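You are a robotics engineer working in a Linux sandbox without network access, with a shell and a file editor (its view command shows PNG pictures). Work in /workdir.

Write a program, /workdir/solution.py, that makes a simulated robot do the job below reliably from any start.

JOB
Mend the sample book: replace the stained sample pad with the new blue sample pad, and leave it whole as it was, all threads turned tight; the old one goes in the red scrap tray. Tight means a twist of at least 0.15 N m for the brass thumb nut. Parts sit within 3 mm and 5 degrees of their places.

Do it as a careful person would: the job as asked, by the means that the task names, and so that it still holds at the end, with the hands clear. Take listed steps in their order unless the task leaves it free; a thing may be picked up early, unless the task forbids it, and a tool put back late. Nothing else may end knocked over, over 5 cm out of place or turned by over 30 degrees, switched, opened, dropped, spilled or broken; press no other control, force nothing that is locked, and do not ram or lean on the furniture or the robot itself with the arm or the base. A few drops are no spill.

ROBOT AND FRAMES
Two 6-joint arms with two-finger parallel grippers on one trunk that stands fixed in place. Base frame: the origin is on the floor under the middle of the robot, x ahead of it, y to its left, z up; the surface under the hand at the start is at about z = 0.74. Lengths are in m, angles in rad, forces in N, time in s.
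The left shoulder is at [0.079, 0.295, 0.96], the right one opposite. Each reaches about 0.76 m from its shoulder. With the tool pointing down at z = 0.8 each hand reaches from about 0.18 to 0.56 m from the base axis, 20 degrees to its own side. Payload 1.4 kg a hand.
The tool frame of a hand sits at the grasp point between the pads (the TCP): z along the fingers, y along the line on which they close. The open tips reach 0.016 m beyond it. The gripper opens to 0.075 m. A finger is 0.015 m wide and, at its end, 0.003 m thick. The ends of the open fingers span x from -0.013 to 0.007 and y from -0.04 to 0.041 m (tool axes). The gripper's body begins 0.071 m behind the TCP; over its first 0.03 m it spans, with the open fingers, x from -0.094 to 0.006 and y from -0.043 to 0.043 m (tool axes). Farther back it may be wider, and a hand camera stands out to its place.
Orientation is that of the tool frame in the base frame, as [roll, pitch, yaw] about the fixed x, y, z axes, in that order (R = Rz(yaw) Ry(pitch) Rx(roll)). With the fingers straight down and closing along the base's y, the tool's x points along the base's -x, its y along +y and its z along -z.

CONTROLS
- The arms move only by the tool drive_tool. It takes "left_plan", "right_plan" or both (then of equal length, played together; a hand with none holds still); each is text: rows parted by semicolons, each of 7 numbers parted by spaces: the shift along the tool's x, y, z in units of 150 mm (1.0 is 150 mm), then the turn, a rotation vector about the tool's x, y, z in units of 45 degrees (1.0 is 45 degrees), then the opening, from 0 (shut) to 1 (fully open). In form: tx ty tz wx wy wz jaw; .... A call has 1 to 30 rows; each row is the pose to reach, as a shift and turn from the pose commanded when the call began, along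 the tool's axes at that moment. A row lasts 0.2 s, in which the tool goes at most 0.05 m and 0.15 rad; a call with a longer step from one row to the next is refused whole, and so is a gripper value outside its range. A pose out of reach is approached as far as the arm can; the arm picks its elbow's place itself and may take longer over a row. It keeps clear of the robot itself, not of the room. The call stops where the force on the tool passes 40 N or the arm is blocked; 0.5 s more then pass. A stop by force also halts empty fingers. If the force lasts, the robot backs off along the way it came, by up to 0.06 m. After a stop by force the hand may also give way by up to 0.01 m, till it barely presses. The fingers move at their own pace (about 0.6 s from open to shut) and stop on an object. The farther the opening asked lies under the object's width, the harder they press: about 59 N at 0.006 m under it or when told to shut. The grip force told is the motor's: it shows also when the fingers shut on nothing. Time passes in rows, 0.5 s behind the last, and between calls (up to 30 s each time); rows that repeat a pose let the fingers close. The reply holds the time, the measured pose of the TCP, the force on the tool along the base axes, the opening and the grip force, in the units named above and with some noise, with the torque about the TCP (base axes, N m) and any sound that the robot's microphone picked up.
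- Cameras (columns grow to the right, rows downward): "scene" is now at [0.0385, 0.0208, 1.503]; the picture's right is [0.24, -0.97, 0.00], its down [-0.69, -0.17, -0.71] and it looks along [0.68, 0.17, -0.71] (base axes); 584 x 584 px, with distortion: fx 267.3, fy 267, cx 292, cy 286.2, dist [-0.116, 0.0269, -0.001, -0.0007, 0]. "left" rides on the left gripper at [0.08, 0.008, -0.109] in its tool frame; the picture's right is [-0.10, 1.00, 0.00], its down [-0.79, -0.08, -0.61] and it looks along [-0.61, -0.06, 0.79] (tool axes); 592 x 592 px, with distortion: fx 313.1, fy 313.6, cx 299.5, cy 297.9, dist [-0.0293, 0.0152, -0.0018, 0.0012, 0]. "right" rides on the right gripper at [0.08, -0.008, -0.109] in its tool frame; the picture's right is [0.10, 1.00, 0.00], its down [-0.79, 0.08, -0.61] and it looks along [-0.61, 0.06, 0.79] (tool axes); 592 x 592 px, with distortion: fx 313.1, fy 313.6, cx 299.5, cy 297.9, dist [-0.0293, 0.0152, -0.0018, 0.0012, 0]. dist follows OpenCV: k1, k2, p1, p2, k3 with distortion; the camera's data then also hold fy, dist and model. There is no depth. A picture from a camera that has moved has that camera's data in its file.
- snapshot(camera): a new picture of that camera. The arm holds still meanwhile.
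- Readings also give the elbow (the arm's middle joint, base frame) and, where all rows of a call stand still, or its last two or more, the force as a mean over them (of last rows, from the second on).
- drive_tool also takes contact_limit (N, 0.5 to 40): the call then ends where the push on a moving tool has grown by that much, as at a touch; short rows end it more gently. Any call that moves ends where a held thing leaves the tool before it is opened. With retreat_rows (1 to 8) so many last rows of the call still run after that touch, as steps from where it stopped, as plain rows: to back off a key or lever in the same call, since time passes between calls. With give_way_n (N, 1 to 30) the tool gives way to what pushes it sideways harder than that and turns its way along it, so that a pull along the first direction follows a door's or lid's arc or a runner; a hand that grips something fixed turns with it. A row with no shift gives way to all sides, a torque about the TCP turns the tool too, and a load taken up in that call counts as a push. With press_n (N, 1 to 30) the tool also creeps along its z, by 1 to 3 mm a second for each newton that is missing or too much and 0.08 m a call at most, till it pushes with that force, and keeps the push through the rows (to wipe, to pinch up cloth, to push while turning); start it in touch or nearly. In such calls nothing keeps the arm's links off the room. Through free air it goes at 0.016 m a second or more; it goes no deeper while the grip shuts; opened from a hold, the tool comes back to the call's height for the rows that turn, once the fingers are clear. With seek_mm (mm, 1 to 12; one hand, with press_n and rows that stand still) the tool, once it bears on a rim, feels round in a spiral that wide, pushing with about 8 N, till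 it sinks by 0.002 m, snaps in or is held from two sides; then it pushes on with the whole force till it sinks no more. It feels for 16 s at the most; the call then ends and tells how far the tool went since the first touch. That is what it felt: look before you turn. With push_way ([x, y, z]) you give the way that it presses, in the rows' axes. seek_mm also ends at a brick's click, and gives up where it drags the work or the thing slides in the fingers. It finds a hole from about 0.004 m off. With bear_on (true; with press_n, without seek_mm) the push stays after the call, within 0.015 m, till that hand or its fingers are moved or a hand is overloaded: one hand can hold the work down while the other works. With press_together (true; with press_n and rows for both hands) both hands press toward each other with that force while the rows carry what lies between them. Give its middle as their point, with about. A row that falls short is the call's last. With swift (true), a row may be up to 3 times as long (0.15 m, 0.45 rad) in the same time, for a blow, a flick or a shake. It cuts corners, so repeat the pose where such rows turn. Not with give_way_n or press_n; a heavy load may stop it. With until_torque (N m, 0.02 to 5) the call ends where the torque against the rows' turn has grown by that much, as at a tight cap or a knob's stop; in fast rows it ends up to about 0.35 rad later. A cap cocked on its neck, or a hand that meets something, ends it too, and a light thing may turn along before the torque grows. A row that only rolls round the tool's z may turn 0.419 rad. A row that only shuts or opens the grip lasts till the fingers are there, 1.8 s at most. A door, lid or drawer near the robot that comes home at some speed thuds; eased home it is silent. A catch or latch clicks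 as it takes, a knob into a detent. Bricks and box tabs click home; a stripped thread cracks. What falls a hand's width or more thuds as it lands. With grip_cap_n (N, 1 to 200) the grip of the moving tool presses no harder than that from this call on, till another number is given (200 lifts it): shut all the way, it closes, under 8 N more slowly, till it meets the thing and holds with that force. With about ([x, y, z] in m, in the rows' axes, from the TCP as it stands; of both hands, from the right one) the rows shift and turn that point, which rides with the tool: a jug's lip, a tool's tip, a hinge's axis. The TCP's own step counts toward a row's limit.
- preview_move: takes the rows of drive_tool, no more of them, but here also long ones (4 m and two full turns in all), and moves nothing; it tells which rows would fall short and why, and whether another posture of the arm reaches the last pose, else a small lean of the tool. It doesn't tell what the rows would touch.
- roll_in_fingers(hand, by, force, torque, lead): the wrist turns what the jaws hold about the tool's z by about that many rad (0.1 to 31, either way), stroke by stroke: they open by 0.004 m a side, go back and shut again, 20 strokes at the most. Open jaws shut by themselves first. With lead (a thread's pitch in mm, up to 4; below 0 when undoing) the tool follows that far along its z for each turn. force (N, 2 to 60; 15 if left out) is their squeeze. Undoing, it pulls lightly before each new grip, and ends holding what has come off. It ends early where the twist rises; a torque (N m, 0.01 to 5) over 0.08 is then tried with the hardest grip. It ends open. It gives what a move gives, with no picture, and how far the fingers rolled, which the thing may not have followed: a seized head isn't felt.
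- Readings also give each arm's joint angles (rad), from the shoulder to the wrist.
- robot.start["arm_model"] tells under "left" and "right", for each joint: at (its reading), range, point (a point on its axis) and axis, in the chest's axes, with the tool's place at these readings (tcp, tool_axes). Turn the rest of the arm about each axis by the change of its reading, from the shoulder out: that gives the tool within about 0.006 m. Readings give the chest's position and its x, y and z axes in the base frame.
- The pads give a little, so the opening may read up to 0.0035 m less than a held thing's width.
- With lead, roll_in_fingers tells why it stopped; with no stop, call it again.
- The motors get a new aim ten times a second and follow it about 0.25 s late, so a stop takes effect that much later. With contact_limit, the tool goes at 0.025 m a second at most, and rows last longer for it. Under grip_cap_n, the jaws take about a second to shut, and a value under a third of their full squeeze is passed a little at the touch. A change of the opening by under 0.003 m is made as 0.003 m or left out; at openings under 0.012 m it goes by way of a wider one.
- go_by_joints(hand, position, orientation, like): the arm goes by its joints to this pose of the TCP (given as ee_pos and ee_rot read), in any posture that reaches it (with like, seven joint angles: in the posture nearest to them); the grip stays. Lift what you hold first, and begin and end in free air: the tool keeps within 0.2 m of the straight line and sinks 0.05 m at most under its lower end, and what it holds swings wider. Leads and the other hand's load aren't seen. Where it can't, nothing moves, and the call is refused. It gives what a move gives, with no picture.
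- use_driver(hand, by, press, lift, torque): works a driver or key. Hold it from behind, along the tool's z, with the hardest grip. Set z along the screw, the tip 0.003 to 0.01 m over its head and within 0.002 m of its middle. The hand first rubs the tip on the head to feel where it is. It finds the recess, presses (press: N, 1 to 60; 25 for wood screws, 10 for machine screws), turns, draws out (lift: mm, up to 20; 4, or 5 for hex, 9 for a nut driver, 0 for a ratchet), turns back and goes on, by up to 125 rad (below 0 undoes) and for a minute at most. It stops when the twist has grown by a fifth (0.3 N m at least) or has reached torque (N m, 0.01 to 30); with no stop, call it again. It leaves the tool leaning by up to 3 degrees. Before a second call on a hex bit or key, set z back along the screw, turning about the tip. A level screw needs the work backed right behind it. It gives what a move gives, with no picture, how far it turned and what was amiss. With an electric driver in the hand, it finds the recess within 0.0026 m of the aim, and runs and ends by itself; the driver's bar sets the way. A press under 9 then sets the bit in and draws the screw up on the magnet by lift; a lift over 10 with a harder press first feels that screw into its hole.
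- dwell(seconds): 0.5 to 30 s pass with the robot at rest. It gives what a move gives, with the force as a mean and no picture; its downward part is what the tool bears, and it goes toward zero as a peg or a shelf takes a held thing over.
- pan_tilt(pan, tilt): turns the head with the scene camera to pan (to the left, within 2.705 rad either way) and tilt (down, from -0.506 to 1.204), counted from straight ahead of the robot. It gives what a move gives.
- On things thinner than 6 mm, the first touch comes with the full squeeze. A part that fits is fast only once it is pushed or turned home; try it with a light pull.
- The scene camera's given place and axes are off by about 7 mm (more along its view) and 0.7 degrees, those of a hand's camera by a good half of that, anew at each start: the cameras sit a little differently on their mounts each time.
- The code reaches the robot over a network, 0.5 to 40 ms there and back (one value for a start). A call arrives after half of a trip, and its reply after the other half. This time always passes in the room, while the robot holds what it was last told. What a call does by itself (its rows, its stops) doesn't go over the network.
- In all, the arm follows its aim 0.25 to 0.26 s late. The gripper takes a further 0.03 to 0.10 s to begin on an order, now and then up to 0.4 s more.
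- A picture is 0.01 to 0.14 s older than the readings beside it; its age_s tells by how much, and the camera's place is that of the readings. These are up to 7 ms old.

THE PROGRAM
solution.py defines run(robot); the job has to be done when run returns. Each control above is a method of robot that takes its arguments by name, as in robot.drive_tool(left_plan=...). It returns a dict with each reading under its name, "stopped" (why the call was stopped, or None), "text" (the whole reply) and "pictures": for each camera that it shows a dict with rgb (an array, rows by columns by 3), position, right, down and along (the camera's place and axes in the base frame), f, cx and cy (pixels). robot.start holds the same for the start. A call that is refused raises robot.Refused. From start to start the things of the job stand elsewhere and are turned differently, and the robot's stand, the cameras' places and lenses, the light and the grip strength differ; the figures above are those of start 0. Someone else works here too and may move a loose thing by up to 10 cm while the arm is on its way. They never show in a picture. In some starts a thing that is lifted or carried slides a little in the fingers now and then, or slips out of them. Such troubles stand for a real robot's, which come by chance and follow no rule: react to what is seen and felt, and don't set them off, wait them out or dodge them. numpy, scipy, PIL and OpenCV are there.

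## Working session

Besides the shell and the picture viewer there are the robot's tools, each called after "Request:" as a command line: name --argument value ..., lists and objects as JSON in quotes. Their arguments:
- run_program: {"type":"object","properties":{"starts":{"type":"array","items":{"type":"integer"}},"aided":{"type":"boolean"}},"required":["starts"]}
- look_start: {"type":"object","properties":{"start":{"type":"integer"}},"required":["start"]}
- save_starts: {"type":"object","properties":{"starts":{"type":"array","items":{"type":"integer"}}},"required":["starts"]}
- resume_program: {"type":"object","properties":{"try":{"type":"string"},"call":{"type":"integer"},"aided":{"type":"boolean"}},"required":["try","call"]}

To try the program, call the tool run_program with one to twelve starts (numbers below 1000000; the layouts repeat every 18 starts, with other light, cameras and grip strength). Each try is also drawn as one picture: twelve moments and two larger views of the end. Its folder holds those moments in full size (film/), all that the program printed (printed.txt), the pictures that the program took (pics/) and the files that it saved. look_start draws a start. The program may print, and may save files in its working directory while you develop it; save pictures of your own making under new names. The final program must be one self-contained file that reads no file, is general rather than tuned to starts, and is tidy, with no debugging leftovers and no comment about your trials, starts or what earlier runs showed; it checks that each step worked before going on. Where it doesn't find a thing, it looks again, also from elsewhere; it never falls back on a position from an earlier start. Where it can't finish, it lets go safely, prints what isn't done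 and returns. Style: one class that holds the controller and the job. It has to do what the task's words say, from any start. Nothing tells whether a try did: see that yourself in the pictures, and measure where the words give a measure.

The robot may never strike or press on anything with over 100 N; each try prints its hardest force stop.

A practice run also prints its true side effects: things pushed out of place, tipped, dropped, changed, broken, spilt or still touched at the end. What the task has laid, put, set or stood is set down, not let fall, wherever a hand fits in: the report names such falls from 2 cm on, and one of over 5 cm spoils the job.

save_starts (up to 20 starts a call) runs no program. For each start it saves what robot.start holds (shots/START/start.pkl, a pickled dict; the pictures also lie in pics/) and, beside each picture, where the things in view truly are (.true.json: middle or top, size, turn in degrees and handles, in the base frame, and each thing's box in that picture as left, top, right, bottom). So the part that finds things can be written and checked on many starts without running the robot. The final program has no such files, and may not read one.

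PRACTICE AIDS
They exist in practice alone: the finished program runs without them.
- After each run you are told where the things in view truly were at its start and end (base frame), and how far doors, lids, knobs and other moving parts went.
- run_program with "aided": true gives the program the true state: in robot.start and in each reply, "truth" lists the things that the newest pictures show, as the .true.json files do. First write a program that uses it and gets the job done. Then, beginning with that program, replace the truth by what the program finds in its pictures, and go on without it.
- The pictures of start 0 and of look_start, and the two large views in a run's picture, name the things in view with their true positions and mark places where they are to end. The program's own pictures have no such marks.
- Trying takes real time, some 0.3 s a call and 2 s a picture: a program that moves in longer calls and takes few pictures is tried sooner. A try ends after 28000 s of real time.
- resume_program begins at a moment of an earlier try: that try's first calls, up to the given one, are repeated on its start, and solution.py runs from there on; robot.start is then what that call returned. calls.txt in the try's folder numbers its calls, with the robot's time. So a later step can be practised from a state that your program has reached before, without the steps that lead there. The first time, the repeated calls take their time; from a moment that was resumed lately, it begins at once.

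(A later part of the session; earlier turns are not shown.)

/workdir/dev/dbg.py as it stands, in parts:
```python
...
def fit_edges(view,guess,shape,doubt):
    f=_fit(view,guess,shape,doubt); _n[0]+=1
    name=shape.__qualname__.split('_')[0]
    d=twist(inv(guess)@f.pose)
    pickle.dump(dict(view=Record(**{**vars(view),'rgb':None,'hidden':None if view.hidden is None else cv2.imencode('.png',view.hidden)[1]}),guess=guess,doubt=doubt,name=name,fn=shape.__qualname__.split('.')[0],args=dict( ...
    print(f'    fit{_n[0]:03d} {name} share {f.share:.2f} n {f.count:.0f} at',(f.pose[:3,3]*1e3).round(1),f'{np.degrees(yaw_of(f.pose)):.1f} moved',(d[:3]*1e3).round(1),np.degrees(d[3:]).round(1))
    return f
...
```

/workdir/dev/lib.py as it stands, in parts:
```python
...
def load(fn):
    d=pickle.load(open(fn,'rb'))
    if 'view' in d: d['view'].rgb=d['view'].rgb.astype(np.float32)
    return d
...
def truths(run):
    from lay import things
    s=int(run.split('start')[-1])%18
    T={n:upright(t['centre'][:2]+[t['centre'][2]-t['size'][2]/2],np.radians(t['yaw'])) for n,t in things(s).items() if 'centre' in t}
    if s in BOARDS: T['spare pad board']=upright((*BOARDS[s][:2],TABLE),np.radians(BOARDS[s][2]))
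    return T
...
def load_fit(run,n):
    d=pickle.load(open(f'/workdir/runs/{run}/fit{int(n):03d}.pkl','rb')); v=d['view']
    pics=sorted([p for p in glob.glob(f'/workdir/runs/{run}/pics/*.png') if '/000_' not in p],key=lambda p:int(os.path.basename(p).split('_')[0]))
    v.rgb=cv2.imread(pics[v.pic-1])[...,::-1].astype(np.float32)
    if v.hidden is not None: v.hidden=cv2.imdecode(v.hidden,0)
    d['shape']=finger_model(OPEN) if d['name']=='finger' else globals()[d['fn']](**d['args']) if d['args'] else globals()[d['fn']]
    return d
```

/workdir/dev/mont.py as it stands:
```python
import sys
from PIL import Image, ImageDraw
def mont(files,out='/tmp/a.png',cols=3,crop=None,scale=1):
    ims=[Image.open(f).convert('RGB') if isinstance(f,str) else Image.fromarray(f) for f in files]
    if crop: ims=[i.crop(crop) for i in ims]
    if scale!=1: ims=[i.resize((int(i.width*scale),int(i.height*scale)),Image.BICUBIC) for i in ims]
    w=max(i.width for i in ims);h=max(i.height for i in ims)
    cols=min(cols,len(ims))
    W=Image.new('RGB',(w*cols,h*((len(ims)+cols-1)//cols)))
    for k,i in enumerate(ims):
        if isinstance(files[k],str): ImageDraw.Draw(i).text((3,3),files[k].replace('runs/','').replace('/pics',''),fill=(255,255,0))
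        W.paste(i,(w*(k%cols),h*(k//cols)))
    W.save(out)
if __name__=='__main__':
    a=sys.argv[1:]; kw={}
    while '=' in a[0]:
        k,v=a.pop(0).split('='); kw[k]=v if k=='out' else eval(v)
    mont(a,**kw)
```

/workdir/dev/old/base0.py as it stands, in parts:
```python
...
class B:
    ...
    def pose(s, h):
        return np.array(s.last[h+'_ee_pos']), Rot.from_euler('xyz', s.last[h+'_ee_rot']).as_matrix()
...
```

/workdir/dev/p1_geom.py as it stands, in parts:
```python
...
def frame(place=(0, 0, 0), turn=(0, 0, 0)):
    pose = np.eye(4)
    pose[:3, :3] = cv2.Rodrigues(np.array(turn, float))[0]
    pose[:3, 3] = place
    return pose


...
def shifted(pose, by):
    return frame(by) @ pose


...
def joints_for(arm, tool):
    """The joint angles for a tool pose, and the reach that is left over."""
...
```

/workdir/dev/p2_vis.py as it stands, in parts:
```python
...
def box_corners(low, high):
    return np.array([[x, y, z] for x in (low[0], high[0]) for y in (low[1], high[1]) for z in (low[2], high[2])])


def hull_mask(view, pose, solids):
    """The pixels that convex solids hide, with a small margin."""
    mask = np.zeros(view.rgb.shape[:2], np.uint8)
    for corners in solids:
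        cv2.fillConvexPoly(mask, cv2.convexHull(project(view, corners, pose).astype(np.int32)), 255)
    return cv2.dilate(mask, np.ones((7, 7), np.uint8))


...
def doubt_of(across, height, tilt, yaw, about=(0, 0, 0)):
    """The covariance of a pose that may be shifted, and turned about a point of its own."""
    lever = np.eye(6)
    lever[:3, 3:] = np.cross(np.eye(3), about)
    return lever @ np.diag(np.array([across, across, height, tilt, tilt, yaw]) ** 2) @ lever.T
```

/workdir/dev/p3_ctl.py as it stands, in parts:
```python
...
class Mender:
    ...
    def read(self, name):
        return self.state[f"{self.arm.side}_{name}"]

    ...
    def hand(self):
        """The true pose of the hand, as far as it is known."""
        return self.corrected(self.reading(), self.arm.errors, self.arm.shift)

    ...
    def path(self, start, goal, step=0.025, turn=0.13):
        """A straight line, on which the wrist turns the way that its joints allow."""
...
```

```bash
cd /workdir; ls runs/027_start58/pics | tail -12; cat > /tmp/t.py <<'E'
exec(open('/workdir/dev/lib.py').read())
for r,fs in [(58,(199,200,247)),(60,(167,)),(57,(128,183))]:
  for f in fs:
    F=load_fit(f'027_start{r}',f); v=F['view']
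    pics=sorted([p for p in glob.glob(f'/workdir/runs/027_start{r}/pics/*.png') if '/000_' not in p],key=lambda p:int(os.path.basename(p).split('_')[0]))
    print(r,f,'cam est',v.pose[:3,3],v.pose[:3,2])
    for p in pics[v.pic-1:v.pic+1]:
        j=json.load(open(p[:-3]+'json')); print('   ',p[-14:],{k:j[k] for k in j if k in('position','along','age_s','time')})
E
python3 /tmp/t.py; sed -n '507,514p;541,549p' runs/027_start58/calls.txt
```

```text
590_right.json
590_right.png
593_right.json
593_right.png
595_right.json
595_right.png
596_right.json
596_right.png
598_right.json
598_right.png
600_right.json
600_right.png
58 199 cam est [ 0.341 -0.184  0.83 ] [-0.074  0.928 -0.366]
    /559_right.png {'position': [0.3427, -0.1707, 0.8344], 'along': [-0.0454, 0.9384, -0.3425], 'age_s': 0.049}
    /561_right.png {'position': [0.535, -0.0923, 0.8753], 'along': [0.5327, 0.8022, -0.2696], 'age_s': 0.032}
58 200 cam est [ 0.538 -0.098  0.868] [ 0.505  0.799 -0.326]
    /561_right.png {'position': [0.535, -0.0923, 0.8753], 'along': [0.5327, 0.8022, -0.2696], 'age_s': 0.032}
    /562_right.png {'position': [0.5364, -0.0914, 0.8782], 'along': [0.5355, 0.8035, -0.26], 'age_s': 0.042}
58 247 cam est [ 0.542 -0.114  0.861] [ 0.514  0.792 -0.328]
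    /595_right.png {'position': [0.5394, -0.1084, 0.867], 'along': [0.5398, 0.7949, -0.2769], 'age_s': 0.025}
    /596_right.png {'position': [0.5374, -0.1092, 0.8648], 'along': [0.5364, 0.7934, -0.2876], 'age_s': 0.035}
60 167 cam est [ 0.576 -0.212  0.861] [ 0.474  0.804 -0.359]
    /546_right.png {'position': [0.5727, -0.2147, 0.8652], 'along': [0.4936, 0.8146, -0.3045], 'age_s': 0.023}
    /547_right.png {'position': [0.5738, -0.2141, 0.8662], 'along': [0.4955, 0.8155, -0.2991], 'age_s': 0.053}
57 128 cam est [ 0.528 -0.205  0.865] [ 0.276  0.8   -0.533]
    /532_right.png {'position': [0.5345, -0.21, 0.8649], 'along': [0.2482, 0.7887, -0.5625], 'age_s': 0.046}
    /533_right.png {'position': [0.5357, -0.2101, 0.8656], 'along': [0.2533, 0.7902, -0.5581], 'age_s': 0.032}
57 183 cam est [ 0.517 -0.239  0.897] [ 0.263  0.706 -0.658]
    /568_right.png {'position': [0.5236, -0.2439, 0.8973], 'along': [0.2254, 0.6915, -0.6863], 'age_s': 0.026}
    /579_right.png {'position': [0.4122, -0.1976, 0.9906], 'along': [0.7802, 0.3201, -0.5375], 'age_s': 0.018}
507 789.9 s drive_tool
508 791.5 s drive_tool
509 791.5 s snapshot
510 795.9 s drive_tool
511 796.0 s snapshot
512 796.1 s snapshot
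513 798.3 s drive_tool
514 802.5 s drive_tool
541 846.2 s drive_tool
542 846.3 s snapshot
543 850.7 s drive_tool
544 850.7 s snapshot
545 850.9 s snapshot
546 853.3 s drive_tool
547 853.4 s snapshot
548 854.3 s drive_tool
549 854.3 s snapshot
```

```bash
cd /workdir; cat > /tmp/t.py <<'E'
exec(open('/workdir/dev/lib.py').read())
rows=[]
for run in sorted(glob.glob('runs/027_*')):
    s=pickle.load(open(sorted(glob.glob(run+'/ck_*'))[0],'rb'))['simple']
    pics=sorted([p for p in glob.glob(run+'/pics/*.png') if '/000_' not in p],key=lambda p:int(os.path.basename(p).split('_')[0]))
    log={l.split()[0]:l.split() for l in open(run+'/log.txt') if l.startswith('    fit')}
    seen=set()
    for f in sorted(glob.glob(run+'/fit*.pkl')):
        d=pickle.load(open(f,'rb')); v=d['view']
        if d['name']=='finger': continue
        arm=s['left' if 'left' in pics[v.pic-1] else 'right']
        j=joints_for(arm,shifted(v.hand,-arm.shift))[0]
        if j[2]<0.85 and (v.pic,d['name']) not in seen and abs(np.sqrt(d['doubt'][0,0])-.003)>1e-9:
            seen.add((v.pic,d['name']))
            rows.append((j[2],j[2]-arm.errors[2],run[-2:],arm.side[0],f[-7:-4],d['name'],log[f[-10:-4]][3],((d['pose']-d['guess'])[:3,3]*1e3).round(0),j[1]))
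for r in sorted(rows,key=lambda r:r[0]): print(f'{r[0]:.2f} {r[1]:.2f}',*r[2:-1],f'{r[-1]:.2f}')
E
python3 /tmp/t.py | head -60; python3 - <<'E'
import numpy as np,glob
np.set_printoptions(precision=2,suppress=True,linewidth=220)
for run in sorted(glob.glob('/workdir/runs/027_*')):
    L=np.loadtxt(run+'/lag.txt')
    for l in L[L[:,3]<0.62]: print(run[-2:],int(l[0]),l[2:4],l[8:10],l[13:16],end=' | ')
    print()
E
```

```text
0.24 0.24 58 r 201 tray 0.00 [1. 0. 0.] 1.40
0.24 0.24 58 r 248 tray 0.15 [-1.  6.  2.] 1.42
0.24 0.24 60 r 168 tray 0.00 [-0. -0. -0.] 1.41
0.46 0.46 57 r 129 tray 0.30 [-7.  3.  1.] 1.33
0.50 0.49 62 r 127 tray 0.96 [-0. -0. -2.] 1.29
0.52 0.52 60 l 007 book 0.88 [ 1. -3.  3.] 1.19
0.53 0.52 67 r 132 tray 0.95 [4. 2. 1.] 1.29
0.57 0.57 65 l 007 book 0.73 [3. 0. 2.] 1.15
0.58 0.56 56 l 162 blue 0.72 [ 1. -3.  0.] 1.23
0.59 0.58 54 l 184 blue 0.60 [1. 2. 0.] 1.24
0.59 0.58 57 r 184 tray 0.89 [-4.  2.  5.] 1.23
0.59 0.59 60 r 143 tray 0.74 [ 5.  4. -3.] 0.99
0.60 0.60 60 l 010 book 0.81 [-2. -2.  1.] 1.14
0.62 0.62 60 l 005 book 0.79 [ 4. -4.  3.] 1.13
0.64 0.63 65 l 014 book 0.82 [ 5. -1.  3.] 1.17
0.64 0.63 56 l 163 blue 0.73 [ 0. -0. -0.] 1.27
0.64 0.63 62 l 169 blue 0.88 [1. 1. 0.] 1.24
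0.65 0.64 65 l 003 book 0.76 [ 0. -2. -4.] 1.06
0.67 0.67 65 l 015 book 0.81 [-4.  1.  0.] 1.22
0.67 0.67 65 l 167 blue 0.76 [ 1. -2.  1.] 1.19
0.67 0.67 60 l 013 book 0.70 [ 1. -0.  1.] 1.16
0.68 0.68 65 l 016 book 0.86 [0. 0. 1.] 1.22
0.69 0.68 65 l 266 book 0.80 [-0. -3.  3.] 1.14
0.69 0.69 65 l 168 blue 0.79 [ 0. -0. -0.] 1.24
0.70 0.68 61 r 140 tray 0.93 [-2.  1.  3.] 1.20
0.70 0.69 67 l 179 blue 0.78 [-0. -0. -0.] 1.26
0.71 0.70 61 l 007 book 0.81 [ 2. -0.  1.] 1.08
0.71 0.71 60 l 014 book 0.81 [-1. -0.  0.] 1.20
0.71 0.70 62 l 318 book 0.71 [-1. -1.  3.] 1.03
0.72 0.72 60 l 015 book 0.80 [-0. -0.  0.] 1.20
0.72 0.71 54 r 135 tray 0.66 [ 1.  6. -4.] 0.91
0.73 0.72 61 l 154 blue 0.52 [-3.  1.  2.] 1.08
0.73 0.72 67 r 133 tray 0.49 [ -5. -13.  -2.] 0.90
0.73 0.73 60 l 088 pale 0.65 [-0. -0.  4.] 1.13
0.74 0.73 57 r 187 pale 0.68 [-4. -5.  4.] 1.08
0.74 0.73 62 l 156 blue 0.59 [-4. -1.  3.] 1.10
0.75 0.74 67 l 007 book 0.78 [-4. -3.  0.] 1.05
0.76 0.75 65 l 267 book 0.85 [-1.  1.  2.] 1.18
0.77 0.76 67 r 117 tray 0.70 [-0. 10. -3.] 0.87
0.77 0.76 54 l 159 blue 0.62 [1. 1. 1.] 1.21
0.77 0.76 62 l 011 book 0.84 [ 0. -2.  1.] 0.99
0.78 0.77 61 l 003 book 0.81 [ 1. -4. -3.] 0.99
0.79 0.78 67 r 119 tray 0.68 [  8. -10.  -2.] 0.87
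0.79 0.79 59 r 140 tray 0.95 [-7.  2. -2.] 1.13
0.79 0.78 55 l 011 book 0.82 [ 0. -2. -1.] 0.98
0.79 0.79 55 r 164 pale 0.76 [-0.  2.  0.] 1.04
0.80 0.79 67 l 003 book 0.83 [ 2.  1. -1.] 0.98
0.80 0.79 67 l 005 book 0.71 [-1. -5.  0.] 1.03
0.80 0.79 57 l 370 book 0.75 [-0. -2.  2.] 0.98
0.81 0.81 60 r 112 tray 0.71 [ 7.  4. -3.] 0.87
0.81 0.79 66 l 007 book 0.73 [-1.  0. -0.] 1.03
0.81 0.79 62 l 199 blue 0.84 [-0. -0. -6.] 1.07
0.81 0.79 62 l 214 blue 0.85 [-0.  0. -0.] 1.07
0.81 0.81 65 l 268 book 0.70 [-1.  2.  2.] 0.98
0.81 0.80 62 l 155 blue 0.87 [ 0. -1.  1.] 1.18
0.82 0.81 57 l 011 book 0.81 [ 0. -1. -0.] 0.96
0.82 0.81 67 l 010 book 0.80 [-7. -0.  0.] 1.02
0.82 0.82 55 r 159 pale 0.76 [-1. -1. -1.] 1.05
0.82 0.82 60 l 011 book 0.87 [ 0. -1.  1.] 0.96
0.82 0.81 62 l 142 blue 0.64 [-4. -1.  2.] 1.05
54 510 [1.24 0.59] [1.24 0.58] [ 0.  -0.1 -1.1] | 54 512 [1.24 0.59] [1.25 0.57] [-4.3 -1.4 -0.1] | 54 516 [1.28 0.62] [1.28 0.62] [ 3.7  0.5 -0.4] | 

56 539 [1.27 0.51] [1.24 0.56] [-11.7   0.6  -1.3] | 56 541 [1.29 0.58] [1.28 0.59] [-14.6   0.2   0.7] | 56 542 [1.3  0.59] [1.28 0.59] [ 0.3  1.3 -0.2] | 56 543 [1.29 0.61] [1.27 0.63] [17.5  2.7 -0.9] | 56 544 [1.29 0.6 ] [1.28 0.62] [4.1 0.7 0.4] | 56 545 [1.29 0.59] [1.28 0.62] [-8.4  0.2  0.7] | 56 546 [1.3  0.58] [1.27 0.61] [-3.   0.   0.3] | 56 547 [1.3  0.58] [1.27 0.63] [2.3 1.3 0.3] | 56 549 [1.3  0.58] [1.27 0.62] [-0.4 -0.2  0.6] | 56 550 [1.29 0.5 ] [1.27 0.56] [-10.4   0.3  -1.2] | 
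57 482 [1.29 0.49] [1.33 0.46] [3.3 1.5 0.2] | 57 485 [1.33 0.25] [1.31 0.33] [-4.  -2.1 -0.7] | 57 517 [1.24 0.57] [1.23 0.58] [8.9 2.2 0.2] | 57 519 [1.22 0.61] [1.22 0.64] [ 3.5  1.4 -1.6] | 57 520 [1.25 0.51] [1.24 0.56] [-10.8  -3.9  -0.4] | 57 526 [1.25 0.59] [1.26 0.59] [ 0.  -0.1 -0.4] | 
58 510 [1.32 0.43] [1.29 0.44] [-14.4  -7.    0.4] | 58 513 [1.33 0.28] [1.38 0.24] [ 1.3  1.  -4.1] | 58 543 [1.29 0.5 ] [1.26 0.54] [-12.6  -4.9   1.7] | 
59 481 [1.24 0.6 ] [1.24 0.59] [8.6 6.1 0.4] | 59 484 [1.24 0.57] [1.23 0.58] [4.3 2.3 0. ] | 59 486 [1.25 0.54] [1.25 0.52] [5.  2.7 1.5] | 59 488 [1.26 0.53] [1.25 0.53] [-0.2 -0.2  0. ] | 59 492 [1.26 0.59] [1.27 0.58] [-10.3  -6.9  -0.1] | 
60 496 [1.31 0.45] [1.31 0.42] [ 9.5  3.  -0.2] | 60 501 [1.32 0.26] [1.21 0.46] [9.7 2.1 0. ] | 

62 489 [1.28 0.5 ] [1.29 0.49] [ 6.3  1.1 -0.3] | 62 495 [1.28 0.55] [1.29 0.56] [12.6  3.2 -1.5] | 62 523 [1.25 0.58] [1.25 0.63] [ 6.1 -1.2  0.1] | 62 525 [1.25 0.58] [1.24 0.6 ] [-4.4  0.5  0.2] | 
65 43 [1.2  0.62] [1.18 0.63] [-2.2  0.5  1.2] | 65 1134 [1.21 0.51] [1.21 0.54] [16.2 -2.3 -1.2] | 65 1152 [1.2  0.54] [1.19 0.57] [-15.7   3.1  -0.9] | 

67 507 [1.27 0.5 ] [1.28 0.52] [-11.7  -2.9  -2.3] | 67 509 [1.4  0.24] [1.34 0.34] [-9.4 -2.2  0.1] | 67 511 [1.4  0.24] [1.33 0.35] [-10.1  -2.5   0. ] | 67 512 [1.27 0.55] [1.32 0.53] [14.8  4.3 -2.6] | 67 513 [1.39 0.24] [1.35 0.33] [-13.8  -3.3  -1.5] | 67 514 [1.29 0.5 ] [1.33 0.49] [-2.  -0.4 -0.8] | 67 515 [1.31 0.59] [1.32 0.57] [8.2 2.9 0.6] | 67 516 [1.32 0.6 ] [1.31 0.58] [-3.7 -0.1  0.1] | 67 517 [1.32 0.6 ] [1.32 0.57] [3.  1.3 2.9] | 67 518 [1.31 0.59] [1.32 0.58] [ 0.1  0.3 -0.1] | 67 519 [1.31 0.59] [1.32 0.58] [4.5 1.3 1.2] | 67 520 [1.29 0.51] [1.29 0.51] [-8.5 -2.4 -0.5] | 67 558 [1.26 0.62] [1.27 0.63] [  9.8 -11.9  -2.5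] | 
```

```bash
cd /workdir; cat > /tmp/t.py <<'E'
exec(open('/workdir/dev/lib.py').read())
for r,n,f in [(58,2,200),(58,3,247),(58,4,247),(60,3,167),(57,0,128)]:
    d=load(f'runs/027_start{r}/v_setback{n}.pkl'); v=d['view']
    cks=sorted(glob.glob(f'runs/027_start{r}/ck_*'),key=lambda p:int(p.split('_')[-1][:-4]))
    arm=pickle.load(open(cks[-1],'rb'))['simple']['right']
    F=load_fit(f'027_start{r}',f); L=inv(F['view'].hand)@F['pose']
    T=truths(f'027_start{r}')['red scrap tray']
    t=[t for t in d['truth'] if t['name'].startswith('stained')][0]
    off=(v.hand@L@frame((0,0,.006)))[:3,3]-t['centre']
    v.hidden|=hull_mask(v,v.hand@L,[box_corners((-.074,-.028,0),(.074,.028,.012))])
    fits=[fit_edges(v,shifted(T,off),tray_model,doubt_of(.01,.01,tl,.03)) for tl in(.02,.05,.1)]
    fit=max(fits,key=lambda f:f.count)
    true=T@inv(fit.pose)@v.hand
    print(r,n,round(fit.share,2),round(fit.count),'true',true[:3,3],'est',v.hand[:3,3],joints_for(arm,shifted(true,-arm.shift))[0],joints_for(arm,d['read'])[0]+arm.errors, arm.shift)
E
python3 /tmp/t.py; python3 dev/mont.py cols=4 scale=0.6 runs/027_start58/pics/{561,562,595,596}_right.png runs/027_start60/pics/{546,547}_right.png runs/027_start57/pics/{532,533}_right.png
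```

```text
58 2 0.59 17 true [ 0.581 -0.016  0.79 ] est [0.61  0.007 0.821] [-0.483  1.167  0.809  0.723 -1.339  0.419] [-0.496  1.292  0.464  0.842 -1.35   0.4  ] [ 0.018 -0.003  0.001]
58 3 0.56 16 true [ 0.584 -0.024  0.779] est [ 0.615 -0.009  0.814] [-0.475  1.058  1.095  0.448 -1.364  0.424] [-0.466  1.256  0.564  0.786 -1.338  0.413] [ 0.018 -0.003  0.001]
58 4 0.75 23 true [ 0.562 -0.036  0.787] est [ 0.577 -0.028  0.79 ] [-0.469  1.118  0.895  0.766 -1.345  0.416] [-0.467  1.319  0.481  1.006 -1.335  0.415] [ 0.018 -0.003  0.001]
60 3 0.92 26 true [ 0.611 -0.116  0.783] est [ 0.642 -0.109  0.811] [-0.268  1.201  0.762  0.826 -1.224  0.644] [-0.268  1.314  0.443  0.946 -1.233  0.629] [0.015 0.004 0.003]
57 0 0.96 18 true [ 0.58  -0.102  0.808] est [ 0.565 -0.102  0.789] [-0.329  1.406  0.24   1.228 -1.271  0.778] [-0.345  1.328  0.465  1.119 -1.299  0.763] [-0.01  -0.004  0.004]
```

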